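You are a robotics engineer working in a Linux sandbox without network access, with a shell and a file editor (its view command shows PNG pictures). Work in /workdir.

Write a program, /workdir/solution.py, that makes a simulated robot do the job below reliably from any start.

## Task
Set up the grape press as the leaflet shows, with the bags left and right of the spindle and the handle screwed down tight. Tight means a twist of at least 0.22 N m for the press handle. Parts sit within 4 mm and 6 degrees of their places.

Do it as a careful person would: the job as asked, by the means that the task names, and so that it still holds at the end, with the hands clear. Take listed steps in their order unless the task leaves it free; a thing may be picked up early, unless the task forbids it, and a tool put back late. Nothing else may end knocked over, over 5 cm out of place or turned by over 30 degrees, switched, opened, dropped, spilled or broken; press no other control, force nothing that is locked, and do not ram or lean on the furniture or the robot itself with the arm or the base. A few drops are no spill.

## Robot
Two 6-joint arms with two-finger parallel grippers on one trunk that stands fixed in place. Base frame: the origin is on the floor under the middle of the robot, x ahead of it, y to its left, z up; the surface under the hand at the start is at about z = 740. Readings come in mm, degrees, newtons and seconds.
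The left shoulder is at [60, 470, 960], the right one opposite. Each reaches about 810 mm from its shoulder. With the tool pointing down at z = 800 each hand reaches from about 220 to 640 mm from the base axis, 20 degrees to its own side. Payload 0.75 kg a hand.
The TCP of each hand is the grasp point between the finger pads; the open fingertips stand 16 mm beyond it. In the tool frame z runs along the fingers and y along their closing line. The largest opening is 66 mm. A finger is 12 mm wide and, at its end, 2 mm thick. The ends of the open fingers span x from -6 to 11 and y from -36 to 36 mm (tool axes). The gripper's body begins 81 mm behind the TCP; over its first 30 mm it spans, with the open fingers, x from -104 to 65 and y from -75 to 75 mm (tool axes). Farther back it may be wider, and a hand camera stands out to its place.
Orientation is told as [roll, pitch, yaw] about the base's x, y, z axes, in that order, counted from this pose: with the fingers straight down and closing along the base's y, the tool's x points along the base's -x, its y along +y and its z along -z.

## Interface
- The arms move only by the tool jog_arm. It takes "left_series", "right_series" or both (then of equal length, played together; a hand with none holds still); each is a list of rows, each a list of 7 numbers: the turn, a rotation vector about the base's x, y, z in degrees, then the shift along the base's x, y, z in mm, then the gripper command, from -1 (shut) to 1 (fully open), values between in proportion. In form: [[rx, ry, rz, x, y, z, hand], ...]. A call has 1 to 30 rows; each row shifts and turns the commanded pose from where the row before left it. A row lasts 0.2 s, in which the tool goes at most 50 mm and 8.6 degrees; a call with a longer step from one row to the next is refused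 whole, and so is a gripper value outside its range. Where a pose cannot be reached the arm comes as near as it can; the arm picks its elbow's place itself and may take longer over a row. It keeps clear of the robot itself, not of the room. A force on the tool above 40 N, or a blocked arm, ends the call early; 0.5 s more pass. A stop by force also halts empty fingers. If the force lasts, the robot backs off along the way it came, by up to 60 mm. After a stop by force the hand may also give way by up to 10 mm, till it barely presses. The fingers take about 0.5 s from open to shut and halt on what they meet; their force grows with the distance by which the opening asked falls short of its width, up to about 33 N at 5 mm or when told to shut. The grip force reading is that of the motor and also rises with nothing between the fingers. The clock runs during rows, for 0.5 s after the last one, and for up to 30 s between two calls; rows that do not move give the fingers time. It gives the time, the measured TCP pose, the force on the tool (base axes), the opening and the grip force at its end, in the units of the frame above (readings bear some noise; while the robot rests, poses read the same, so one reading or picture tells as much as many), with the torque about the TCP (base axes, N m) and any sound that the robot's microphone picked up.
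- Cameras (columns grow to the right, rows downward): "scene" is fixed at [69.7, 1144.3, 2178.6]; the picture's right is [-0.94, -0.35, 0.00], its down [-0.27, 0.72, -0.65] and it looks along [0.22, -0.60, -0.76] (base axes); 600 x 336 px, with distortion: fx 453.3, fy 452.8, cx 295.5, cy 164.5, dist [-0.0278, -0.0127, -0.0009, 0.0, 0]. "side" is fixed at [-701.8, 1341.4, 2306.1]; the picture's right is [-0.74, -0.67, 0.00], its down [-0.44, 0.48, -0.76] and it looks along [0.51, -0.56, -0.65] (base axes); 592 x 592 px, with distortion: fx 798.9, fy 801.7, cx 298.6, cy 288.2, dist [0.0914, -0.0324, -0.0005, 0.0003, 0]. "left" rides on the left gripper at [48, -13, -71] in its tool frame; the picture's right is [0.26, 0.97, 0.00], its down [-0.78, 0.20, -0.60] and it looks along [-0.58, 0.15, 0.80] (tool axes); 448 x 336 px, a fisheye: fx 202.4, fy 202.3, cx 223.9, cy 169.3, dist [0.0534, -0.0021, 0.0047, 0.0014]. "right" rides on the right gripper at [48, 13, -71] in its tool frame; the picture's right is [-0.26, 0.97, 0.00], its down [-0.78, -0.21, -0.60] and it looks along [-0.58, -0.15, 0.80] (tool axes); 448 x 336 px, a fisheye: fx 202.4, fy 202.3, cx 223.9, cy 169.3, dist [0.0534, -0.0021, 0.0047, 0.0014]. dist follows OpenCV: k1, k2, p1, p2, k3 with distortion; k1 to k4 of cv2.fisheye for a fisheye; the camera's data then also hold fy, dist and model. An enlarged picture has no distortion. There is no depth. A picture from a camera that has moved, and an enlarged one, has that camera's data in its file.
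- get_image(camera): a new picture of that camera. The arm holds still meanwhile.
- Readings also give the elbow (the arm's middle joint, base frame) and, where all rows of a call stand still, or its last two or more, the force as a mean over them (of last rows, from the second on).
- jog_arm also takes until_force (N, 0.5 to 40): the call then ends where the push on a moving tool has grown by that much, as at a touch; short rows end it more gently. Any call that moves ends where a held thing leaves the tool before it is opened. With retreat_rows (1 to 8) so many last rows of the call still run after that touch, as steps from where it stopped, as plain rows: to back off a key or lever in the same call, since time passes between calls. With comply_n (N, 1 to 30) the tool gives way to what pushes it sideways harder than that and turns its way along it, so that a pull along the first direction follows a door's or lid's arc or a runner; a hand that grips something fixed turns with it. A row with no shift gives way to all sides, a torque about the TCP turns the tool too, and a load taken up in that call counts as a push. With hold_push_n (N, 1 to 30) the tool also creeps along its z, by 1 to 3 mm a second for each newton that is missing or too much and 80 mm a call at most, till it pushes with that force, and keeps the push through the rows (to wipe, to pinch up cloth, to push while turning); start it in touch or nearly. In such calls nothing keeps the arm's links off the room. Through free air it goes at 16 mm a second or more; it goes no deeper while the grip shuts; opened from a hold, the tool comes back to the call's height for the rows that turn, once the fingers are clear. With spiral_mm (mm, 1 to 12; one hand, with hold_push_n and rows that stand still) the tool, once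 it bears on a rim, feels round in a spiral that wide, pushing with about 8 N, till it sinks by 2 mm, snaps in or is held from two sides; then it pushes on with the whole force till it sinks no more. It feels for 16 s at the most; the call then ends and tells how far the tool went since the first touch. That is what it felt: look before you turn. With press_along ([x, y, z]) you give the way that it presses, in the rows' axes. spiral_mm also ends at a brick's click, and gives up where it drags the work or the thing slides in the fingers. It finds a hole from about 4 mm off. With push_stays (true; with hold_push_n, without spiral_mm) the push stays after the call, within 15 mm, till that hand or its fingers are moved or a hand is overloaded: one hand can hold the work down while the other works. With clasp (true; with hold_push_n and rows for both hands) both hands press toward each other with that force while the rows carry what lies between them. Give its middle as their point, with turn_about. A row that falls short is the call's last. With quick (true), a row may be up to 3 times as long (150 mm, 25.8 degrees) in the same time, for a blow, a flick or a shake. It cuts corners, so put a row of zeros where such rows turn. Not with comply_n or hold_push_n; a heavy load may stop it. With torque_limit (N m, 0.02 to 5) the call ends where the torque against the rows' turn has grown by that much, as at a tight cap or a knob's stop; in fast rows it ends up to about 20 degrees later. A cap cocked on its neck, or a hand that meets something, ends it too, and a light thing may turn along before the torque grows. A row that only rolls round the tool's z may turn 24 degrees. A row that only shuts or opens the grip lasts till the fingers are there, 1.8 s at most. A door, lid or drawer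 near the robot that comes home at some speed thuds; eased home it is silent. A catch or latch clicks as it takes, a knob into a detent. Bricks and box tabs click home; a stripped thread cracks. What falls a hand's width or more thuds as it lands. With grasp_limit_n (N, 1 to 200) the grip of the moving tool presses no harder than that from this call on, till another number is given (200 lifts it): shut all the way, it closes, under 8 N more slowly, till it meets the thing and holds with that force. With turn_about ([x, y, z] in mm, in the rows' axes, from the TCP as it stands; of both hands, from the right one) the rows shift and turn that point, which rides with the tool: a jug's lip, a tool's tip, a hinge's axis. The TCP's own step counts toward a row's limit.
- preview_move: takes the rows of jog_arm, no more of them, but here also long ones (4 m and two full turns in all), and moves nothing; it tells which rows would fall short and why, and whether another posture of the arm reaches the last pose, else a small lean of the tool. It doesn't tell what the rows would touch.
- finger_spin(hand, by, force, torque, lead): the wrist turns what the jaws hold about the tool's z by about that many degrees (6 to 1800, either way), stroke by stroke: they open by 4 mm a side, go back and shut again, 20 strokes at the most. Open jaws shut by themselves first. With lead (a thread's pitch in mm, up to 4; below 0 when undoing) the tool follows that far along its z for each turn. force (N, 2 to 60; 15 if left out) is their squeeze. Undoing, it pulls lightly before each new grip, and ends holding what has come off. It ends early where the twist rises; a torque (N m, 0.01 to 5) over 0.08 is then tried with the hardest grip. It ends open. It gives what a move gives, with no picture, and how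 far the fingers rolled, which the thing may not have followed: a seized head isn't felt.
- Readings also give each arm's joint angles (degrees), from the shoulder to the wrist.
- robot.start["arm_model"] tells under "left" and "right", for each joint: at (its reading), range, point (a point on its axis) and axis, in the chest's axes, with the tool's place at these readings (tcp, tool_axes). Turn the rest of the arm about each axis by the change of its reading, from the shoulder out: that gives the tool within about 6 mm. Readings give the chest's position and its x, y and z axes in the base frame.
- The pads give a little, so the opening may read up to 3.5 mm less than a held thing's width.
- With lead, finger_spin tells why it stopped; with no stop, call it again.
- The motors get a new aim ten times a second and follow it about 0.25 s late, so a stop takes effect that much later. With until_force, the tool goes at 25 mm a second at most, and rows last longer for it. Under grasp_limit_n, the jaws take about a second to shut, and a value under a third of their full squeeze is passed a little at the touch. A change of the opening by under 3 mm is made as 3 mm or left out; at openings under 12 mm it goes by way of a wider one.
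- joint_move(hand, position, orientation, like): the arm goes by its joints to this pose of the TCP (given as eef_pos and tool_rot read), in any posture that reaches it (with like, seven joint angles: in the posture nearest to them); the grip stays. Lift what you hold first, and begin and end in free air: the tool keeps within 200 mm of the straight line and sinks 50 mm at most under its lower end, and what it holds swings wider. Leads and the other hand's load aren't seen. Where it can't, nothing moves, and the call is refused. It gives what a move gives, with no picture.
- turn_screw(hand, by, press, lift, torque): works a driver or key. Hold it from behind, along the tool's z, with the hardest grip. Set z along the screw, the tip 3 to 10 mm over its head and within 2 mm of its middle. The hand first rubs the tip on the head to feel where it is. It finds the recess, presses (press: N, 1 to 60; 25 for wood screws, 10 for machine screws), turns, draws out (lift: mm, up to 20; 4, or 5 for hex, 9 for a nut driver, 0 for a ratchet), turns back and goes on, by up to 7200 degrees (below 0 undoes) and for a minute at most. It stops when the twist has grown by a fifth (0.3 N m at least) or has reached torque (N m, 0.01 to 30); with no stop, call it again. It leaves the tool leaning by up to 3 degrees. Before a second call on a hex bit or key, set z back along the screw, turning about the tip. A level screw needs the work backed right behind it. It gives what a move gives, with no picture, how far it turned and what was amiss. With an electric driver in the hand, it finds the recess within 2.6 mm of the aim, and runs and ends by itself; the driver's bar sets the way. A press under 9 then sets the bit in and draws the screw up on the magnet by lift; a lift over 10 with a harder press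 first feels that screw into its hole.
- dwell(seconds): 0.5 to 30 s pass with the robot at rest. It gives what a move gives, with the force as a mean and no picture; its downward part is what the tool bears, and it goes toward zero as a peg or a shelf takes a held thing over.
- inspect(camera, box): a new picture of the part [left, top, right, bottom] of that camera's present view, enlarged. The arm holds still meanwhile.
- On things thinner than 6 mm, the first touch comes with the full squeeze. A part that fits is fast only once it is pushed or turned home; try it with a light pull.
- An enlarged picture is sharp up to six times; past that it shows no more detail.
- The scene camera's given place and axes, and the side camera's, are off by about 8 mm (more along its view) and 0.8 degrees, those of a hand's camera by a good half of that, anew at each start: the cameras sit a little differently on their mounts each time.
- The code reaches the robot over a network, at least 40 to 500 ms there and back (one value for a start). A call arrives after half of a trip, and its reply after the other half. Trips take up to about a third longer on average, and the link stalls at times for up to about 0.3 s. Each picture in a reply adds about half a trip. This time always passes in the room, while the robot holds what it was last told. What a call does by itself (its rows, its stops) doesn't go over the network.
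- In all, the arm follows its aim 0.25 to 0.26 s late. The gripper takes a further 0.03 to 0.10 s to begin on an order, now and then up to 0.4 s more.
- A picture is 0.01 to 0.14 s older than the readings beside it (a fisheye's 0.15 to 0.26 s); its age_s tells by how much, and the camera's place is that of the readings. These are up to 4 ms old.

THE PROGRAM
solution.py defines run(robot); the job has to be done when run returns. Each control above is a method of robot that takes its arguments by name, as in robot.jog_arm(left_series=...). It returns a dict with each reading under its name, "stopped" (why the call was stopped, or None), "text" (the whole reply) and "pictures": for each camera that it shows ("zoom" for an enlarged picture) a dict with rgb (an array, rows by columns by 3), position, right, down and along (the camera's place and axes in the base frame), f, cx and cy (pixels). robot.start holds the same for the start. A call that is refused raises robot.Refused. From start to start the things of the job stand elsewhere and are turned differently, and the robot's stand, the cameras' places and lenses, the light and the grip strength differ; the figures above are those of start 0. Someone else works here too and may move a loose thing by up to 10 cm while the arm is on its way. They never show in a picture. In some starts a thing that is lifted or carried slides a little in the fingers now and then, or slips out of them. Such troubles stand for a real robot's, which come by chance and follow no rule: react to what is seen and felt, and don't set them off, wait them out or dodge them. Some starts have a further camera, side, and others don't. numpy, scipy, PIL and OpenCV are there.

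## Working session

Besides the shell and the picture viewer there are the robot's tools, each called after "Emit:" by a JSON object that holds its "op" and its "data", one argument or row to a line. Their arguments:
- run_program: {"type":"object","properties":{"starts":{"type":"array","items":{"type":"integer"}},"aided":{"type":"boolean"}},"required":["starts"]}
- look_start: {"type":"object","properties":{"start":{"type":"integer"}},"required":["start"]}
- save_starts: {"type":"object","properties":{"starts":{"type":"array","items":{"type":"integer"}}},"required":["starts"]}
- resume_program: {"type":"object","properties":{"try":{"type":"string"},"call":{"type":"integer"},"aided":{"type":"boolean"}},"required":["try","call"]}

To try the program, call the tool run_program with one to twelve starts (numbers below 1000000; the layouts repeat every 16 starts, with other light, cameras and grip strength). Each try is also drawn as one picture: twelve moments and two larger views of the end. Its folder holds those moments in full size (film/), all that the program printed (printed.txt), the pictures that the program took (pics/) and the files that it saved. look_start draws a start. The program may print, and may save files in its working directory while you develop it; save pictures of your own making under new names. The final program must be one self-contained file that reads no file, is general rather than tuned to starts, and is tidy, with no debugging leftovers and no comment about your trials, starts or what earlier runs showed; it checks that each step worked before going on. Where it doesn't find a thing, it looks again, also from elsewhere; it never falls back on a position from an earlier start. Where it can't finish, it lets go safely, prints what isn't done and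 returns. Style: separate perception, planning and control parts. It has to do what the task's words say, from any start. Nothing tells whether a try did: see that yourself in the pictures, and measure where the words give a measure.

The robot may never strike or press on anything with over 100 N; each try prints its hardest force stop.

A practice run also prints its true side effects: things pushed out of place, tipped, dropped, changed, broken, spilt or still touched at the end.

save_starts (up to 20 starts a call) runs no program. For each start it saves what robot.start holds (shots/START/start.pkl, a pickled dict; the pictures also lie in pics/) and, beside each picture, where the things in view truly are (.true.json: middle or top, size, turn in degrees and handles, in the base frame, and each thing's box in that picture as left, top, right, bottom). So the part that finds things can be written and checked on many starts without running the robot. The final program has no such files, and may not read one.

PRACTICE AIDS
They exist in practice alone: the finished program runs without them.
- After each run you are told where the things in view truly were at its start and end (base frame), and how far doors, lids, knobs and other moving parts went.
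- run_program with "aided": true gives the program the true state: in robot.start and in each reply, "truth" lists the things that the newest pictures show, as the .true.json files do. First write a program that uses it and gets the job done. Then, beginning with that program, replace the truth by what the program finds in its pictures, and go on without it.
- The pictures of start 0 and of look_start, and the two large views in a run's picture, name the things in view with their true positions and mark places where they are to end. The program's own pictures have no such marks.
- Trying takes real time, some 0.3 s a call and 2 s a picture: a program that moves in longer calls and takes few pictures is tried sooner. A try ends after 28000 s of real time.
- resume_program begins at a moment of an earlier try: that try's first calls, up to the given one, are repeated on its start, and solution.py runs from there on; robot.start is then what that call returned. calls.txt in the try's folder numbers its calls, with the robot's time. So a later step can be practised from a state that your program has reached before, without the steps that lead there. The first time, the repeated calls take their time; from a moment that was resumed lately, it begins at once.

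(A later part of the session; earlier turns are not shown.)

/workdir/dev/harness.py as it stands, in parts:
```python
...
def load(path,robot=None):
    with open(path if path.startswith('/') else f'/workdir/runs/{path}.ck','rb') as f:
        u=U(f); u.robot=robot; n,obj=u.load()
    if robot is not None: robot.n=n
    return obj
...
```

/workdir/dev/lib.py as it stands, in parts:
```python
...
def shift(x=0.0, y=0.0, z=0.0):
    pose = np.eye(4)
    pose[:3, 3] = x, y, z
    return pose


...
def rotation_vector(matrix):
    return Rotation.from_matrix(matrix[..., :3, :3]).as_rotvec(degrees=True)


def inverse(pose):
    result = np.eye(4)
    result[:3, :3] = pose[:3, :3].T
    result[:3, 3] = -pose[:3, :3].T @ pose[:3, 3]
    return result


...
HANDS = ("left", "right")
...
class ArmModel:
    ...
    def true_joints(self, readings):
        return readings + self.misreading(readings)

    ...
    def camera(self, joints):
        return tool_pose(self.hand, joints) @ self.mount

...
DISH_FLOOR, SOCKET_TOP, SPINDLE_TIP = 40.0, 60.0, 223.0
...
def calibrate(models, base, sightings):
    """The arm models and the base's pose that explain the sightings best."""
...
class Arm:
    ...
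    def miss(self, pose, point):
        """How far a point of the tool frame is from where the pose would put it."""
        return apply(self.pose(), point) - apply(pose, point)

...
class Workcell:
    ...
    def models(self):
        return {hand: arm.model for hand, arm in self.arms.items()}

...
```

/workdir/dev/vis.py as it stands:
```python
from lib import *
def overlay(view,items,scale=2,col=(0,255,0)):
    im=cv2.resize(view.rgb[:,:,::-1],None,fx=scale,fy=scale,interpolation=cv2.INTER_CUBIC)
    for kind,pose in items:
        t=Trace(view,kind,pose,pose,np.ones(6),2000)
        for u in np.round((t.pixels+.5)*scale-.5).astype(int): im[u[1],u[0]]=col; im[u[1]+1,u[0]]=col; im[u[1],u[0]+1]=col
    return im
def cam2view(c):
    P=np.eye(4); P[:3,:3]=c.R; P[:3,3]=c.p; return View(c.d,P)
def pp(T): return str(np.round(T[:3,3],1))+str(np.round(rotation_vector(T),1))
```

```bash
cd /workdir; cat > /tmp/a.py <<'E'
import sys; sys.path.insert(0,'/workdir/dev')
from vis import *; import harness as H, pickle
np.set_printoptions(formatter={'float':lambda x:'%6.2f'%x})
E=[];C=[]
for s in (0,1,3,7,9,12):
    c=H.load(f'011_start{s}/cal'); C.append(c)
    for h in HANDS: E.append(c.models[h].errors); print(s,h[0],E[-1])
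print('mean',np.mean(E,0)); print('std ',np.std(E,0))
import copy
def rms(c,scale,dz=0):
    S=[]
    for g in c.sightings:
        g=copy.copy(g); g.seen=g.seen.copy(); g.seen[:3,3]*=scale; S.append(g)
    M,b=calibrate(c.models,c.base,S); r=[]
    for g in S:
        m=M[g.hand]; miss=inverse(b@shift(z=SOCKET_TOP))@m.camera(m.true_joints(g.readings))@g.seen; r.append(np.r_[rotation_vector(miss),miss[:3,3]])
    return np.sqrt(np.mean(np.square(r),0)),[M[h].errors for h in HANDS],b
for sc in (.985,.99,.995,1,1.005,1.01):
    R=[rms(c,sc) for c in C]; print(sc,np.mean([r[0] for r in R],0),np.mean([e for r in R for e in r[1]],0)[[1,2,4,7,8,9,10,15,16,17]])
E
python3 /tmp/a.py | cut -c1-210
```

```text
0 l [ -0.82  -0.25   0.66   4.04  -1.93   2.89   0.00   0.03   0.06  -0.37   0.15  -0.03  -0.06   0.01  -0.11   3.87   3.79  -5.65]
0 r [ -0.85  -0.26   0.88   0.09   1.27  -1.29   0.00   0.03   0.03  -0.07   0.35   0.00  -0.56   0.05  -0.01   1.12   3.18 -12.54]
1 l [ -1.50  -0.44   0.47   4.06   1.03  -0.59   0.00   0.03   0.01  -0.03   0.37   0.00  -0.18  -0.63  -0.47   1.40   7.57 -10.46]
1 r [ -0.15  -0.10   0.30   0.56  -0.03  -1.72   0.00   0.03   0.06  -0.07   0.29   0.00   0.07   0.19   0.09   0.99   1.66  -3.80]
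3 l [  0.78   0.01   0.65  -2.82   0.39   0.65   0.00   0.01   0.03  -0.04   0.36  -0.02  -0.54  -0.24  -0.16  -4.31   4.94  -3.69]
3 r [  0.54   0.11   0.54  -1.12  -0.37   0.39   0.00   0.00   0.05  -0.27   0.22  -0.02   0.00  -0.17  -0.12   0.60   1.14   6.05]
7 l [  1.20   0.49   0.12  -4.90  -1.18   0.28   0.00   0.01  -0.00  -0.05   0.30   0.03  -0.09  -0.02  -0.05   3.17   0.03  -5.46]
7 r [ -0.23   0.31  -0.44   1.77  -1.96  -3.12   0.00   0.01   0.06   0.00   0.34   0.02  -0.02   0.53   0.33  -2.48  -3.80   1.60]
9 l [ -1.33  -0.69   0.44   5.06   0.04  -0.56   0.00   0.03   0.02   0.09   0.43   0.01   0.27  -0.26  -0.17  -0.54   5.30  -7.74]
9 r [ -0.55   0.00   0.17   0.42   1.49  -1.97   0.00   0.02   0.05  -0.03   0.38   0.00   0.10  -0.04  -0.08  -1.14  -0.07   2.91]
12 l [  0.98   0.53  -0.30  -2.57  -0.64  -0.24   0.00  -0.00   0.01   0.13   0.46  -0.01  -0.56  -0.06  -0.06   2.95   3.78  -4.78]
12 r [  0.60   0.42  -0.14  -2.03  -0.46  -2.17   0.00   0.00   0.05  -0.11   0.28  -0.01  -0.38  -0.16  -0.16  -1.99   0.85  -1.75]
mean [ -0.11   0.01   0.28   0.21  -0.20  -0.62   0.00   0.02   0.04  -0.07   0.33  -0.00  -0.16  -0.07  -0.08   0.30   2.36  -3.77]
std  [  0.88   0.37   0.39   2.96   1.09   1.53   0.00   0.01   0.02   0.13   0.08   0.02   0.27   0.27   0.18   2.37   2.90   5.16]
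0.985 [  0.14   0.09   0.11   0.30   0.42   0.37] [ -0.03   0.34  -0.19   0.02   0.03  -0.05   0.34   0.31   0.17   1.39]
0.99 [  0.15   0.09   0.11   0.26   0.38   0.29] [ -0.01   0.32  -0.19   0.02   0.03  -0.06   0.33   0.31   0.90  -0.33]
0.995 [  0.15   0.09   0.11   0.24   0.35   0.26] [ -0.00   0.30  -0.19   0.02   0.03  -0.06   0.33   0.30   1.64  -2.06]
1 [  0.15   0.09   0.11   0.24   0.36   0.29] [  0.01   0.28  -0.20   0.02   0.04  -0.07   0.33   0.30   2.36  -3.77]
1.005 [  0.15   0.09   0.11   0.26   0.39   0.36] [  0.02   0.27  -0.20   0.02   0.04  -0.07   0.33   0.30   3.09  -5.50]
1.01 [  0.15   0.09   0.11   0.31   0.43   0.46] [  0.03   0.26  -0.20   0.02   0.04  -0.07   0.33   0.30   3.82  -7.23]
```

```bash
cd /workdir; ls; wc -l src/*.py dev/*.py; cat src/0*.py src/10_geometry.py src/20_robot_model.py
```

```text
dev
pics
runs
shots
solution.py
src
start0
view
   199 src/10_geometry.py
   148 src/20_robot_model.py
   171 src/30_parts.py
   205 src/40_perception.py
   109 src/45_detection.py
   221 src/50_planning.py
   163 src/60_control.py
   149 src/70_workcell.py
   150 src/75_handling.py
    67 dev/basefit.py
     6 dev/build.py
    25 dev/calcam.py
    40 dev/cam.py
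    68 dev/ctl.py
    42 dev/edge.py
    12 dev/exp.py
    78 dev/geo1.py
    38 dev/harness.py
    37 dev/kcal.py
    41 dev/kcal2.py
    57 dev/kin.py
  1515 dev/lib.py
    19 dev/mont.py
    18 dev/offline.py
    25 dev/plan_all.py
    11 dev/plot.py
    28 dev/shape.py
     4 dev/show.py
    10 dev/vis.py
  3656 total
"""Sets up the grape press: bags, staves, hoop, board, spacers, washer, handle.

Units are millimetres and degrees, poses are 4x4 matrices in the robot's base frame.
The file has five parts: models, perception, planning, control and the task itself.
"""
import functools
import itertools

import cv2
import numpy as np
from scipy.spatial import ConvexHull
from scipy.spatial.transform import Rotation


# ======================================================================================
# Geometry
# ======================================================================================

UP = np.array([0.0, 0.0, 1.0])


def turn(axis, angle):
    """Rotation (or a stack of them) about coordinate axis 0, 1 or 2, as a pose."""
    angle = np.radians(angle)
    i, j = (axis + 1) % 3, (axis + 2) % 3
    pose = np.tile(np.eye(4), np.shape(angle) + (1, 1))
    pose[..., i, i] = pose[..., j, j] = np.cos(angle)
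    pose[..., j, i] = np.sin(angle)
    pose[..., i, j] = -np.sin(angle)
    return pose


def shift(x=0.0, y=0.0, z=0.0):
    pose = np.eye(4)
    pose[:3, 3] = x, y, z
    return pose


def screw(step):
    """Pose from a rotation vector and a shift."""
    pose = shift(*step[3:6])
    pose[:3, :3] = cv2.Rodrigues(np.radians(np.asarray(step[:3], float)))[0]
    return pose


def rotation_vector(matrix):
    return Rotation.from_matrix(matrix[..., :3, :3]).as_rotvec(degrees=True)


def inverse(pose):
    result = np.eye(4)
    result[:3, :3] = pose[:3, :3].T
    result[:3, 3] = -pose[:3, :3].T @ pose[:3, 3]
    return result


def apply(pose, points):
    """Points carried by a pose, or by each of a stack of poses."""
    points = np.asarray(points, float)
    origin = pose[..., :3, 3] if points.ndim == 1 else pose[..., None, :3, 3]
    return points @ np.swapaxes(pose[..., :3, :3], -1, -2) + origin


def unit(vector):
    return vector / (np.linalg.norm(vector, axis=-1, keepdims=True) + 1e-12)


def angle_between(a, b):
    return np.degrees(np.arccos(np.clip(np.sum(unit(a) * unit(b), -1), -1, 1)))


def wrap(angle, period=360.0):
    return (angle + period / 2) % period - period / 2


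def heading(vector):
    return np.degrees(np.arctan2(vector[..., 1], vector[..., 0]))


def polar(radius, azimuth, z=0.0):
    azimuth = np.radians(azimuth)
    return np.stack(np.broadcast_arrays(radius * np.cos(azimuth), radius * np.sin(azimuth), z), -1)


def robust_fit(residuals, start, robust_rows, scale, iterations=3):
    """Gauss-Newton; the first robust_rows residuals lose weight beyond scale."""
    x = np.array(start, float)
    for _ in range(iterations):
        r = residuals(x)
        jacobian = np.array([(residuals(x + 1e-3 * e) - r) / 1e-3 for e in np.eye(len(x))]).T
        weight = np.ones(len(r))
        weight[:robust_rows] = 1 / (1 + (r[:robust_rows] / scale) ** 2)
        normal = jacobian.T @ (jacobian * weight[:, None]) + 1e-9 * np.eye(len(x))
        x -= np.linalg.solve(normal, jacobian.T @ (weight * r))
    return x


class Solid:
    """A convex body, given by its corners."""

    def __init__(self, corners):
        self.corners = np.array(corners, float)
        self.hull = ConvexHull(self.corners)
        self.planes = np.unique(np.round(self.hull.equations, 4), axis=0)
        self.centre = (self.corners.min(0) + self.corners.max(0)) / 2
        self.radius = np.linalg.norm(self.corners - self.centre, axis=1).max()

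    def surface(self, spacing):
        """Points about spacing apart that cover the body's faces and include its corners."""
        points = [self.corners]
        for a, b, c in self.corners[self.hull.simplices]:
            n = int(np.ceil(2 * max(np.linalg.norm([b - a, c - a, c - b], axis=1)) / spacing))
            s, t = np.array([(i, j) for i in range(n + 1) for j in range(n + 1 - i)]).T / n
            points.append(a + np.outer(s, b - a) + np.outer(t, c - a))
        points = np.vstack(points)
        first = np.unique(np.floor(points / spacing), axis=0, return_index=True)[1]
        return points[np.union1d(first, np.arange(len(self.corners)))]

    def blocks(self, eye, points, grow):
        """Which of the points this body, grown on all sides, hides from the eye."""
        sight = points - eye
        nearest = np.clip(sight @ (self.centre - eye) / (sight ** 2).sum(1), 0, 1)
        hidden = np.linalg.norm(eye + nearest[:, None] * sight - self.centre, axis=1) < self.radius + 2 * abs(grow)
        slope = sight[hidden] @ self.planes[:, :3].T
        slope[np.abs(slope) < 1e-9] = 1e-9
        crossing = (grow - self.planes @ np.append(eye, 1)) / slope
        enter = np.where(slope < 0, crossing, 0).max(1, initial=0)
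        leave = np.where(slope > 0, crossing, 1).min(1, initial=1)
        hidden[hidden] = enter < leave
        return hidden


def box(x, y, z):
    return Solid(list(itertools.product(x, y, z)))


def circle(radius, z=0.0, sides=48):
    return polar(radius, np.arange(sides) * 360 / sides, z)


def octagon(apothem, z=0.0):
    return polar(apothem / np.cos(np.pi / 8), 22.5 + 45 * np.arange(8), z)


def rectangle(half_x, half_y, z=0.0):
    return np.array([[half_x, -half_y, z], [half_x, half_y, z], [-half_x, half_y, z], [-half_x, -half_y, z]], float)


def loft(*outlines):
    return Solid(np.vstack(outlines))


def disc(radius, low, high, bevel):
    return loft(circle(radius - bevel, low), circle(radius, low + bevel),
                circle(radius, high - bevel), circle(radius - bevel, high))


def edge_samples(starts, ends, faces, crease, spacing):
    """Rows of point, direction, the normals of the two faces that meet there, and a crease flag."""
    lengths = np.linalg.norm(ends - starts, axis=1)
    along = np.arange(spacing / 2, lengths.sum(), spacing)
    index = np.searchsorted(np.cumsum(lengths), along)
    direction = unit(ends - starts)[index]
    points = ends[index] - direction * (np.cumsum(lengths)[index] - along)[:, None]
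    return np.c_[points, direction, faces[index].reshape(-1, 6), crease[index]]


def solid_edges(solid, spacing, creases=True):
    """Edges of a body. Gentle ones count only where they form its outline."""
    hull = solid.hull
    facet, corner = np.nonzero(hull.neighbors > np.arange(len(hull.neighbors))[:, None])
    faces = hull.equations[np.c_[facet, hull.neighbors[facet, corner]], :3]
    ends = solid.corners[hull.simplices[facet[:, None], (corner[:, None] + [1, 2]) % 3]]
    bend = angle_between(faces[:, 0], faces[:, 1])
    real = bend > 0.5
    return edge_samples(ends[real, 0], ends[real, 1], faces[real], (bend[real] > 35) & creases, spacing)


def rim_edges(outline, spacing, facing=UP):
    """A closed line drawn on a face, such as the mouth of a bore."""
    count = len(outline)
    return edge_samples(outline, np.roll(outline, -1, 0), np.tile(facing, (count, 2, 1)), np.ones(count), spacing)


def cord_edges(outline, radius, spacing):
    """Lines along a round cord that follows a level outline; two of them form its outline in any view."""
    line = rim_edges(outline, spacing)
    outward = np.cross(line[:, 3:6], UP)

    def around(angle):
        return np.cos(np.radians(angle)) * outward + np.sin(np.radians(angle)) * UP

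    return np.vstack([np.c_[line[:, :3] + radius * around(angle), line[:, 3:6], around(angle - 15), around(angle + 15),
                            np.zeros(len(line))] for angle in range(0, 360, 30)])


def placed_edges(edges, pose):
    vectors = edges[:, 3:12].reshape(-1, 3, 3) @ pose[:3, :3].T
    return np.c_[apply(pose, edges[:, :3]), vectors.reshape(-1, 9), edges[:, 12]]


# ======================================================================================
# Model of the robot
# ======================================================================================

HANDS = ("left", "right")
OTHER = {"left": "right", "right": "left"}
MIRROR = {"left": -1.0, "right": 1.0}
SHOULDER = {"left": np.array([60.0, 470.0, 960.0]), "right": np.array([60.0, -470.0, 960.0])}
UPPER_ARM = np.array([59.55, 0.0, 300.0])
FOREARM = 300.0
HAND_LENGTH = 199.7
MAX_OPENING = 66.0
# Working ranges: short of the stops, of the stretched elbow and of the straight wrist.
JOINT_LOW = np.array([-60.0, -70.0, 25.0, -165.0, 16.0, -168.0])
JOINT_HIGH = np.array([125.0, 69.0, 150.0, 165.0, 120.0, 168.0])
PARKED = np.array([5.0, -25.0, 105.0, 0.0, 85.0, 0.0])
TOOL_DOWN = np.diag([-1.0, 1.0, -1.0, 1.0])
CAMERA_ON_TOOL = {"left": np.array([48.0, -13.0, -71.0]), "right": np.array([48.0, 13.0, -71.0])}


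def arm_frames(hand, joints):
    """Frames after each of the six joints, and the tool's; joints may be a stack."""
    q, mirror = np.asarray(joints, float), MIRROR[hand]
    waist = shift(*SHOULDER[hand]) @ turn(2, mirror * q[..., 0])
    upper = waist @ turn(1, q[..., 1])
    fore = upper @ shift(*UPPER_ARM) @ turn(1, q[..., 2] - 90)
    roll = fore @ shift(FOREARM) @ turn(0, mirror * q[..., 3])
    wrist = roll @ turn(1, q[..., 4])
    flange = wrist @ turn(0, mirror * q[..., 5])
    return waist, upper, fore, roll, wrist, flange, flange @ shift(HAND_LENGTH) @ turn(1, 90)


def tool_pose(hand, joints):
    return arm_frames(hand, joints)[-1]


def solve_joints(hand, pose, least_elbow=0.0):
    """Joint angles for a tool pose or a stack of them; what is too far away is pointed at."""
    mirror = MIRROR[hand]
    wrist = pose[..., :3, 3] - HAND_LENGTH * pose[..., :3, 2] - SHOULDER[hand]
    upper, crank = np.linalg.norm(UPPER_ARM), np.degrees(np.arctan2(UPPER_ARM[0], UPPER_ARM[2]))
    bend = np.arccos(np.clip(((wrist ** 2).sum(-1) - upper ** 2 - FOREARM ** 2) / (2 * upper * FOREARM), -1, 1))
    bend = np.maximum(bend, np.radians(least_elbow - crank))
    lean = (np.arctan2(np.hypot(wrist[..., 0], wrist[..., 1]), wrist[..., 2])
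            - np.arctan2(FOREARM * np.sin(bend), upper + FOREARM * np.cos(bend)))
    waist, shoulder, elbow = heading(wrist), np.degrees(lean) - crank, np.degrees(bend) + crank
    m = turn(1, 90 - shoulder - elbow) @ turn(2, -waist) @ pose @ turn(1, -90)
    roll = np.degrees(np.arctan2(m[..., 1, 0], -m[..., 2, 0]))
    pitch = np.degrees(np.arccos(np.clip(m[..., 0, 0], -1, 1)))
    spin = np.degrees(np.arctan2(m[..., 0, 1], m[..., 0, 2]))
    return np.stack([mirror * waist, shoulder, elbow, mirror * roll, pitch, mirror * spin], -1)


def gravity_torques(hand, joints):
    """Torque of the arm's own weight on each joint, in N m."""
    waist, upper, fore, roll, wrist, flange, _ = arm_frames(hand, joints)
    masses = [(1, 0.79, apply(upper, 0.72 * UPPER_ARM)), (2, 0.32, apply(fore, [105, 0, 0])),
              (3, 0.41, apply(fore, [249, 0, 0])), (4, 0.115, apply(wrist, [47, 0, 0])),
              (5, 0.775, apply(flange, [111, 0, 18]))]
    axes = [(waist, 2), (upper, 1), (fore, 1), (roll, 0), (wrist, 1), (flange, 0)]
    torques = []
    for index, (frame, axis) in enumerate(axes):
        lever = sum(mass * (place - frame[..., :3, 3]) for link, mass, place in masses if link >= index)
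        sense = 1.0 if axis == 1 else MIRROR[hand]
        torques.append(9.81e-3 * sense * np.sum(frame[..., :3, axis] * np.cross(lever, -UP), -1))
    return np.stack(torques, -1)


class ArmModel:
    """How an arm's true joint angles and its camera differ from what it reports."""
    SAG = np.array([0.0, -0.015, -0.11, 0.04, -0.3, 0.0])  # degrees per N m of its own weight
    # Prior spread of the errors: joint offsets, extra sag, turn and shift of the camera.
    SPREAD = np.r_[1.5, 1.5, 1.5, 3, 3, 3, 0.001, 0.03, 0.05, 0.1, 0.3, 0.1, [0.45] * 3, [5.0] * 3]

    def __init__(self, hand, nominal_mount, errors=np.zeros(18)):
        self.hand, self.nominal_mount, self.errors = hand, nominal_mount, errors
        self.mount = nominal_mount @ screw(errors[12:])

    def misreading(self, joints):
        return self.errors[:6] + (self.SAG + self.errors[6:12]) * gravity_torques(self.hand, joints)

    def true_joints(self, readings):
        return readings + self.misreading(readings)

    def readings(self, joints):
        return joints - self.misreading(joints - self.errors[:6])

    def camera(self, joints):
        return tool_pose(self.hand, joints) @ self.mount

    def room(self, joints):
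        """Degrees left to the nearest end of a working range; negative beyond it."""
        stops = self.errors[:6] * [1, 1, 0, 1, 0, 1]
        return np.minimum(joints - stops - JOINT_LOW, JOINT_HIGH - joints + stops).min(-1)


def finger(side):
    """One finger of the shut gripper in the tool frame."""
    sections = [(16, -4, 7, 0, 2), (-43, -27, 23, 3, 24), (-80, -29, 28, 5, 26)]
    return Solid([(x, side * y, z) for z, x0, x1, y0, y1 in sections for x in (x0, x1) for y in (y0, y1)])


class GripperShape:
    """The hand's solids and surface points in the tool frame."""

    def __init__(self, hand):
        lens = CAMERA_ON_TOOL[hand][1]
        self.fingers = {side: finger(side) for side in (-1, 1)}
        self.lens_block = box((37, 62), (lens - 10, lens + 10), (-94, -69))
        self.body = [box((-40, 28), (-78, 78), (-112, -80)), box((-110, -40), (-21, 21), (-138, -90)),
                     box((-45, 30), (-32, 32), (-225, -112))]
        parts = [(self.fingers[-1].surface(5), -0.5), (self.fingers[1].surface(5), 0.5),
                 (self.lens_block.surface(6), 0)] + [(solid.surface(11), 0) for solid in self.body]
        self.shut_points = np.vstack([points for points, _ in parts])
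        self.travel = np.vstack([np.tile([0, share, 0], (len(points), 1)) for points, share in parts])
        self.sparse = np.unique(np.floor(self.shut_points / 18), axis=0, return_index=True)[1]

    def points(self, opening):
        return self.shut_points + opening * self.travel

    def solids(self, pose, opening):
        placed = [(solid, pose @ shift(y=side * opening / 2)) for side, solid in self.fingers.items()]
        return placed + [(solid, pose) for solid in self.body]


GRIPPER = {hand: GripperShape(hand) for hand in HANDS}
FOREARM_SOLID = box((-30, FOREARM + 25), (-32, 32), (-28, 28))
FOREARM_POINTS = FOREARM_SOLID.surface(28)
UPPER_ARM_SOLID = box((-30, 90), (-35, 35), (-30, 330))
# Balls (x, y, z, radius) that cover the hand, in the tool frame.
HAND_BALLS = np.array([[0, 22, -15, 40], [0, -22, -15, 40], [0, 45, -75, 52], [0, -45, -75, 52], [45, 0, -82, 35],
                       [-75, 0, -114, 48], [-8, 0, -135, 55], [-8, 0, -195, 55]], float)


def arm_solids(hand, joints, opening):
    _, upper, fore, _, _, _, tool = arm_frames(hand, joints)
    return [(UPPER_ARM_SOLID, upper), (FOREARM_SOLID, fore)] + GRIPPER[hand].solids(tool, opening)


def arm_balls(hand, joints, load=np.empty((0, 4))):
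    """Centres and radii of balls that cover an arm; load adds balls that ride with the tool."""
    _, upper, fore, _, _, _, tool = arm_frames(hand, joints)
    riding = np.vstack([HAND_BALLS, load])
    centres = [apply(upper, np.outer([0.5, 0.75, 1], UPPER_ARM)),
               apply(fore, np.outer([0.2, 0.4, 0.6, 0.8], [FOREARM, 0, 0])), apply(tool, riding[:, :3])]
    return np.concatenate(centres, -2), np.r_[[60] * 3, [52] * 4, riding[:, 3]]cat: 'src/0*.py': No such file or directory
```

```bash
cd /workdir; cat src/30_parts.py src/40_perception.py
```

```text
# ======================================================================================
# Models of the press and its parts
# ======================================================================================

TABLE_Z = 740.0
# Heights in the base's own frame, whose origin lies on the table under the spindle.
DISH_FLOOR, SOCKET_TOP, SPINDLE_TIP = 40.0, 60.0, 223.0
SOCKET_APOTHEM = 67.25
RACK_FLOOR, RACK_TOP = 6.0, 24.0
RACK_SLOTS = [shift(x, y, RACK_FLOOR) for x in (-66, -22, 22, 66) for y in (-40, 40)]
PAD = np.array([1.5, 0.0, 11.0])  # where the fingertips bear, in the tool frame


class Grasp:
    """A way to hold a part: the tool's pose in the part's frame and the width between the pads."""

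    def __init__(self, pose, width, cost=0.0):
        self.pose, self.width, self.cost = pose, width, cost


def pinch(pad, toward, tilt, roll, width, cost=0.0):
    """The grasp with the pads at a point and the fingers tilted from straight down toward an azimuth."""
    pose = shift(*pad) @ turn(2, toward) @ turn(1, -tilt) @ TOOL_DOWN @ turn(2, roll) @ shift(*-PAD)
    return Grasp(pose, width, cost + 0.01 * tilt)


def pad_height(lowest, tilt):
    """Height of the pads when the fingertips' lowest corner is at the given height."""
    return lowest + 5 * np.cos(np.radians(tilt)) + 5.5 * np.sin(np.radians(tilt))


def leanings(most, step=5):
    return itertools.product(range(0, most + 1, step), (0, 180))


class Kind:
    """What is known about a sort of part; its origin is the middle of its underside."""

    def __init__(self, name, solids, edges=(), grasps=(), symmetry=1, most_drop=0.0, pick_gap=14.0, release_gap=8.0,
                 shell=None, roughness=0.25):
        self.name, self.solids, self.grasps = name, solids, list(grasps)
        self.shell, self.roughness = shell or solids, roughness  # what the eye sees of it, and how closely
        self.edges = np.vstack([np.empty((0, 13)), *edges])
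        self.symmetry = symmetry
        self.turns = turn(2, np.arange(symmetry) * 360.0 / symmetry)
        self.most_drop, self.pick_gap, self.release_gap = most_drop, pick_gap, release_gap
        self.corners = np.vstack([solid.corners for solid in solids])
        self.height = self.corners[:, 2].max()
        self.middle = np.array([0, 0, self.height / 2])
        self.radius = np.linalg.norm(self.corners - self.middle, axis=1).max()

    def points(self):
        points = np.vstack([solid.surface(12) for solid in self.solids])
        return points[np.unique(np.floor(points / 10), axis=0, return_index=True)[1]]


def stave_kind():
    body = loft(rectangle(3.5, 19.5, 0), rectangle(5, 21, 1.5), rectangle(5, 21, 113.5), rectangle(3.5, 19.5, 115))
    grasps = []
    for tilt, roll in leanings(85):
        for depth in (17, 11):
            shallow = 0.06 * (17 - depth)
            grasps.append(pinch((0, -6 * np.sin(np.radians(tilt)), 115 - depth), 90, tilt, roll, 10, shallow))
            grasps.append(pinch((0, 0, 115 - depth), 0, tilt, roll, 42, shallow + 0.3))
        if tilt >= 70:
            grasps.append(pinch((-2, 0, 106), 0, tilt, roll, 42, 1.0))
    return Kind("stave", [body], [solid_edges(body, 2)], grasps, symmetry=2, most_drop=15)


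BAG_RADIUS, BAG_CENTRE = 54.0, -31.0


def segment(radius, chord, z, centre=BAG_CENTRE + 1.1):
    """Outline of a circle cut off at some distance from its centre."""
    half_angle = np.degrees(np.arccos(chord / radius))
    return polar(radius, np.linspace(-half_angle, half_angle, 25), z) + [centre, 0, 0]


def bag_kind():
    body = loft(*(segment(BAG_RADIUS, 8, z, BAG_CENTRE) for z in (0, 70)))
    cloth = loft(segment(48.7, 9.7, 0), segment(50.7, 7, 10), segment(52.5, 6.7, 25), segment(53, 6.6, 50),
                 segment(51.7, 6.8, 60), segment(45.7, 11, 69.5))
    edges = [solid_edges(cloth, 2, creases=False), cord_edges(segment(53.8, 6, 34.5), 0.9, 2.5)]
    grasps = []
    for (tilt, roll), sense, lowest, aside in itertools.product(leanings(65), (-1, 1), (48, 54, 59), (8, 14, 19)):
        thickness = np.sqrt(BAG_RADIUS ** 2 - aside ** 2) + BAG_CENTRE + 23
        grasps.append(pinch((thickness / 2 - 23, -sense * aside, pad_height(lowest, tilt)), 90 * sense, tilt, roll,
                            thickness, 0.03 * aside + 0.05 * (lowest - 48)))
    return Kind("bag", [body], edges, grasps, most_drop=14, pick_gap=18, release_gap=5, shell=[cloth], roughness=0.7)


def hoop_kind():
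    walls = [loft(*(octagon(apothem, z)[[i - 1, i]] for apothem, z in ((76, 0), (73, 0), (76, 22), (62.8, 22), (62.8, 19))))
             for i in range(8)]
    edges = [solid_edges(loft(octagon(76, 0), octagon(76, 22)), 3), rim_edges(octagon(62.8, 22), 3)]
    grasps = [pinch((69.25, 0, pad_height(3, tilt)), 90 * sense, tilt, roll, 13.5)
              for (tilt, roll), sense in itertools.product(leanings(60), (-1, 1))]
    return Kind("hoop", walls, edges, grasps, symmetry=8, most_drop=6, pick_gap=18)


def round_kind(name, layers, mouth, lowest, most_drop):
    """A part turned about its bore, from (radius, bottom, top, bevel) layers; it is held by the top one."""
    solids = [disc(*layer) for layer in layers]
    radius, _, top, _ = layers[-1]
    edges = [solid_edges(solid, layers[0][0] / 18) for solid in solids]
    edges += [rim_edges(circle(mouth, top), 1.5), rim_edges(circle(7, top + 7 - mouth), 1.5)]
    grasps = [pinch((0, 0, pad_height(lowest, tilt)), 0, tilt, roll, 2 * radius) for tilt, roll in leanings(60)]
    return Kind(name, solids, edges, grasps, symmetry=24, most_drop=most_drop)


def handle_kind():
    along_x = shift(z=18) @ turn(1, 90)
    arms = [Solid(apply(along_x, np.vstack([circle(4.5, sense * end, 24) for end in (15, 58)]))) for sense in (-1, 1)]
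    ball = np.vstack([circle(9.2 * np.cos(slope), 9.2 * np.sin(slope), 16) for slope in np.radians(range(-60, 61, 30))])
    solids = [disc(17, 0, 22, 0.8), *arms, *(Solid(ball + [sense * 64.2, 0, 18]) for sense in (-1, 1))]
    edges = [solid_edges(solid, 1.5, creases=solid is solids[0]) for solid in solids] + [rim_edges(circle(8, 22), 1.5)]
    grasps = [pinch((0, 0, pad_height(5, tilt)), 0, tilt, roll, 34) for tilt, roll in leanings(60)]
    return Kind("handle", solids, edges, grasps, symmetry=2)


def base_kind():
    dish = loft(circle(102, 38, 90), circle(105.7, 56, 90))
    spindle = loft(circle(6, DISH_FLOOR, 24), circle(6, SPINDLE_TIP - 6, 24), circle(4, SPINDLE_TIP, 24))
    spout = loft(*(np.array([[-95, -27, z], [-95, 27, z], [-129, -14, z], [-129, 14, z]]) for z in (36, 56)))
    socket = np.vstack([rim_edges(rectangle(6.88 + wall, 22.89 + wall, SOCKET_TOP), 4) for wall in (-1.4, 1.4)])
    sockets = [placed_edges(socket, turn(2, 45 * i) @ shift(x=SOCKET_APOTHEM)) for i in range(8)]
    rim = solid_edges(dish, 4, creases=False)
    rim = rim[(rim[:, 0] > -95) & (np.abs(rim[:, 5]) < 0.5)]
    collar = loft(octagon(75.5, DISH_FLOOR), octagon(75.5, SOCKET_TOP - 0.5))
    return Kind("base", [dish, collar, spout, spindle], [rim, solid_edges(spindle, 4, creases=False), *sockets])


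def rack_kinds():
    plate = loft(rectangle(92, 80, 0), rectangle(92, 80, RACK_TOP))
    staves = [Solid(apply(slot, STAVE.corners)) for slot in RACK_SLOTS]
    full = Kind("rack of staves", [plate, *staves], [placed_edges(STAVE.edges, slot) for slot in RACK_SLOTS], symmetry=2)
    return Kind("rack", [plate], [solid_edges(plate, 4)], symmetry=2), full


STAVE, BAG, HOOP, HANDLE = stave_kind(), bag_kind(), hoop_kind(), handle_kind()
BOARD = round_kind("board", [(57, 0, 14, 1), (20, 14, 30, 1)], mouth=7.6, lowest=17, most_drop=30)
SPACER = round_kind("spacer", [(26, 0, 24, 0.8)], mouth=8.9, lowest=5, most_drop=20)
WASHER = round_kind("washer", [(21, 0, 9, 0.8)], mouth=8.8, lowest=1, most_drop=10)
BASE, (RACK, FULL_RACK) = base_kind(), rack_kinds()
LEAFLET = Kind("leaflet", [box((190, 450), (-290, 290), (0, 60)), box((210, 450), (-290, 290), (0, 330))])
STAND = Kind("robot stand", [box((-100, 185), (-640, 640), (0, 105))])
UNSEEN = Kind("unseen things", [box((230, 900), (-800, 800), (0, 240)), box((690, 900), (-800, 800), (0, 330))])
CLUTTER = Kind("unseen parts", [box((-250, 300), (-680, 680), (0, 125))])

# Where the parts belong, in the base's frame.
BAG_PLACES = [turn(2, yaw) @ shift(x=-BAG_CENTRE, z=DISH_FLOOR) for yaw in (90, -90)]
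SOCKET_PLACES = [turn(2, 45 * i) @ shift(x=SOCKET_APOTHEM, z=DISH_FLOOR) for i in range(8)]
HOOP_PLACE = shift(z=DISH_FLOOR + STAVE.height - 19)
STACK_FLOOR = DISH_FLOOR + BAG.height


class Thing:
    """A part as the robot believes it to lie."""

    def __init__(self, kind, pose):
        self.kind, self.pose = kind, pose
        self.in_place = False

    def middle(self):
        return apply(self.pose, self.kind.middle)

    def solids(self):
        return [(solid, self.pose) for solid in self.kind.solids]


# ======================================================================================
# Perception
# ======================================================================================

class View:
    """A picture, the pose of the camera that took it, and the solids known to be in its way."""

    def __init__(self, picture, pose, screens=()):
        self.picture, self.rgb, self.pose, self.screens = picture, picture["rgb"], pose, list(screens)
        self.focal = np.array([picture["f"], picture.get("fy", picture["f"])])
        self.centre = np.array([picture["cx"], picture["cy"]])
        self.fisheye = np.array(picture["dist"][:4]) if picture.get("model") == "fisheye" else None
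        self.size = np.array(self.rgb.shape[1::-1])

    @property
    def eye(self):
        return self.pose[:3, 3]

    def behind(self, screens):
        """The same view with more things known to be in its way."""
        return View(self.picture, self.pose, self.screens + screens)

    def bend(self, angle):
        return angle * np.polyval(np.append(self.fisheye[::-1], 1), angle ** 2)

    def project(self, points):
        local = (points - self.eye) @ self.pose[:3, :3]
        if self.fisheye is None:
            scale = 1 / np.maximum(local[..., 2], 1e-3)
        else:
            radius = np.hypot(local[..., 0], local[..., 1]) + 1e-9
            scale = self.bend(np.minimum(np.arctan2(radius, local[..., 2]), 1.6)) / radius
        return local[..., :2] * scale[..., None] * self.focal + self.centre

    def rays(self, pixels):
        flat = (np.asarray(pixels, float) - self.centre) / self.focal
        radius = np.linalg.norm(flat, axis=-1, keepdims=True) + 1e-9
        table = np.linspace(0, 1.5, 300)
        angle = np.arctan(radius) if self.fisheye is None else np.interp(radius, self.bend(table), table)
        return np.concatenate([flat / radius * np.sin(angle), np.cos(angle)], -1) @ self.pose[:3, :3].T

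    def on_level(self, pixels, z):
        rays = self.rays(pixels)
        return self.eye + rays * (z - self.eye[2]) / np.minimum(rays[..., 2:], -1e-3)

    def frames(self, pixels, border=3):
        inside = ((pixels >= border) & (pixels <= self.size - 1 - border)).all(-1)
        return inside if self.fisheye is None else inside & (np.linalg.norm(pixels - self.centre, axis=-1) < 235)

    def smooth(self):
        return cv2.GaussianBlur(self.rgb.astype(np.float32), (0, 0), 0.8)

    def clear(self):
        """Mask of the pixels whose line of sight reaches the table."""
        pixels = np.dstack(np.meshgrid(*(np.arange(1.5, size, 4) for size in self.size)))
        behind = hidden(self.eye, self.on_level(pixels, TABLE_Z).reshape(-1, 3), self.screens, 2.0)
        mask = self.frames(pixels, 0) & ~behind.reshape(pixels.shape[:2])
        return cv2.resize(mask.astype(np.float32), tuple(map(int, self.size)))

    def tints(self):
        """Logarithms of red over green, blue over green, and green, each against the table's."""
        pixels = np.dstack(np.meshgrid(*(np.arange(0, size, 4) for size in self.size)))
        x, y, _ = np.moveaxis(self.on_level(pixels, TABLE_Z), -1, 0)
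        table = (self.clear[::4, ::4] > 0.9) & (x > 320) & (x < 700) & (np.abs(y) < 550)
        colours = self.smooth[::4, ::4][table] if table.sum() > 50 else self.smooth.reshape(-1, 3)
        red, green, blue = np.moveaxis(np.log((self.smooth + 4) / (np.median(colours, 0) + 4)), -1, 0)
        return np.dstack([red - green, blue - green, green])

    def edge_maps(self):
        """Edge strength and direction (as a vector of doubled angle), ever more blurred."""
        gx, gy = (contrast(cv2.Sobel(self.smooth, -1, *order) / 4, self.smooth) for order in ((1, 0), (0, 1)))
        field = np.dstack([(gx * gx - gy * gy).sum(2), 2 * (gx * gy).sum(2)])
        energy = (gx * gx + gy * gy).sum(2)
        floor = 0.04 ** 2 + 4 * np.median(energy) + 0.7 * cv2.GaussianBlur(energy, (0, 0), 1.5)
        field /= (energy + floor)[..., None]
        return {blur: cv2.GaussianBlur(field, (0, 0), blur) for blur in (1, 2, 4, 8)}


def contrast(change, colour):
    """A colour change relative to the brightness, with changes of hue counted double."""
    tone = unit(colour + 10)
    lighter = np.sum(change * tone, -1, keepdims=True) * tone
    return (2 * change - lighter) / (np.linalg.norm(colour, axis=-1, keepdims=True) + 40)


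def sample(image, pixels):
    grid = pixels.reshape(len(pixels), -1, 2).astype(np.float32)
    values = cv2.remap(image, grid, None, cv2.INTER_LINEAR, borderMode=cv2.BORDER_REPLICATE)
    return values.reshape(pixels.shape[:-1] + image.shape[2:])


def hidden(eye, points, screens, grow):
    result = np.zeros(len(points), bool)
    for solid, pose in screens:
        back = inverse(pose)
        result |= solid.blocks(apply(back, eye), apply(back, points), grow)
    return result


def facing_edges(kind, pose, eye):
    """The edges of a part that show from the eye if nothing else is in the way."""
    edges = placed_edges(kind.edges, pose)
    front = np.einsum("nfk,nk->nf", edges[:, 6:12].reshape(-1, 2, 3), eye - edges[:, :3]) > 0
    edges = edges[(front[:, 0] != front[:, 1]) | (front.all(1) & (edges[:, 12] > 0))]
    return edges[~hidden(eye, edges[:, :3], [(solid, pose) for solid in kind.shell], -0.3)]


class Trace:
    """A part's visible edges in one view, and how they move there with the part's freedoms."""

    def __init__(self, view, kind, pose, frame, spread, most=500):
        edges = facing_edges(kind, pose, view.eye)
        edges = edges[view.frames(view.project(edges[:, :3]))]
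        edges = edges[~hidden(view.eye, edges[:, :3], view.screens, 2.0)]
        edges = edges[::max(1, len(edges) // most)]
        self.view, self.points = view, edges[:, :3]
        self.pixels = view.project(self.points)
        self.tangents = unit(view.project(self.points + 0.1 * edges[:, 3:6]) - self.pixels)
        self.normals = self.tangents[:, ::-1] * [-1, 1]
        nudges = frame @ np.array([screw(1e-2 * step) for step in np.diag(spread)]) @ inverse(frame)
        self.motion = (view.project(apply(nudges, self.points)) - self.pixels) / 1e-2
        self.across = np.einsum("knc,nc->nk", self.motion, self.normals)
        self.slack = max(1.0, kind.roughness * view.focal[0] / np.linalg.norm(frame[:3, 3] - view.eye))  # pixels

    def support(self, guesses, blur, stride):
        """How well the picture's edges agree with each guess."""
        pixels = self.pixels[::stride] + np.tensordot(guesses, self.motion[:, ::stride], 1)
        nx, ny = self.normals[::stride].T
        field = sample(self.view.edge_maps[blur], pixels)
        return field[..., 0] @ (nx * nx - ny * ny) + field[..., 1] @ (2 * nx * ny)

    def nearest_edges(self, reach):
        """For each point the offset across it to the best edge nearby, and that edge's strength."""
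        steps = np.arange(-reach - 1, reach + 1.1, 0.5)
        grid = (self.pixels[:, None, None] + self.normals[:, None, None] * steps[:, None, None]
                + self.tangents[:, None, None] * np.arange(-3, 3.1, 1.5)[:, None])
        colours = sample(self.view.smooth, grid).mean(2)
        strength = np.linalg.norm(contrast(colours[:, 2:] - colours[:, :-2], colours.mean(1, keepdims=True)), axis=-1)
        before, peak, after = strength[:, :-2], strength[:, 1:-1], strength[:, 2:]
        steps = steps[2:-2]
        merit = np.where((peak >= before) & (peak >= after), np.sqrt(peak) / (1 + (steps / reach) ** 2), 0)
        best = np.arange(len(merit)), merit.argmax(1)
        fine = 0.25 * (before[best] - after[best]) / np.minimum(before[best] - 2 * peak[best] + after[best], -1e-9)
        return steps[best[1]] + np.clip(fine, -0.5, 0.5), peak[best] * (merit[best] > 0)


class Fit:
    """A measured pose, the share and number of edge points found where it puts them, and its doubt."""

    def __init__(self, pose, share=0.0, count=0, doubt=np.full(6, np.inf)):
        self.pose, self.share, self.count, self.doubt = pose, share, count, doubt


def search_pose(traces, rng, swarm=1200):
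    """The best-supported guess, in units of the spread, by a swarm that closes in on it."""
    across = np.vstack([trace.across for trace in traces])
    stiffness = across.T @ across / len(across)
    stride = max(1, len(across) // 200)
    guesses = rng.normal(size=(swarm, 6)) * rng.choice([0.5, 1.2], (swarm, 1))
    blurs = [blur for blur in (8, 4, 4, 2, 2, 1, 1) if blur <= max(2, np.sqrt(np.trace(stiffness)) / 2)]
    for blur in blurs:
        support = sum(trace.support(guesses, blur, stride) for trace in traces)
        merit = support / max(support.max(), 1e-6) - 0.012 * (guesses ** 2).sum(1)
        elite = guesses[np.argsort(-merit)[:swarm // 20]]
        scatter = np.linalg.cholesky(np.linalg.inv(4 * np.eye(6) + 3 * stiffness / blur ** 2))
        guesses = np.vstack([elite, np.repeat(elite, 19, 0) + rng.normal(size=(19 * len(elite), 6)) @ scatter.T])
    return guesses[0]


def fit_pose(kind, pose, views, spread, frame=None):
    """Match a part's edges to the views. Spread: the prior turns and shifts in the frame's axes."""
    frame = pose @ shift(*kind.middle) if frame is None else frame
    spread, x = np.array(spread, float), np.zeros(6)

    def current():
        return frame @ screw(x * spread) @ inverse(frame) @ pose

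    def traces():
        found = [Trace(view, kind, current(), frame @ shift(*(x * spread)[3:]), spread) for view in views]
        return [trace for trace in found if len(trace.points) >= 12]

    for reach in (None, 3, 2, 1.5):
        seen = traces()
        if not seen:
            return Fit(pose)
        if reach is None:
            x = search_pose(seen, np.random.default_rng(0))
            continue
        offsets, strengths = map(np.concatenate, zip(*(trace.nearest_edges(reach * trace.slack) for trace in seen)))
        slack = np.concatenate([np.full(len(trace.points), trace.slack) for trace in seen])
        offsets, across, step = offsets / slack, np.vstack([trace.across for trace in seen]) / slack[:, None], np.zeros(6)
        trust = strengths ** 2 / (strengths ** 2 + 0.025 ** 2)
        for _ in range(4):
            weights = trust / (1 + ((offsets - across @ step) / (reach / 3)) ** 2) / 1.5 ** 2
            information = across.T @ (across * weights[:, None]) + np.eye(6)
            step = np.linalg.solve(information, across.T @ (weights * offsets) - x)
        x = x + step
    good = (np.abs(offsets - across @ step) < 1.0) & (strengths > 0.015)
    return Fit(current(), good.mean(), good.sum(), np.sqrt(np.diag(np.linalg.inv(information))) * spread)
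```

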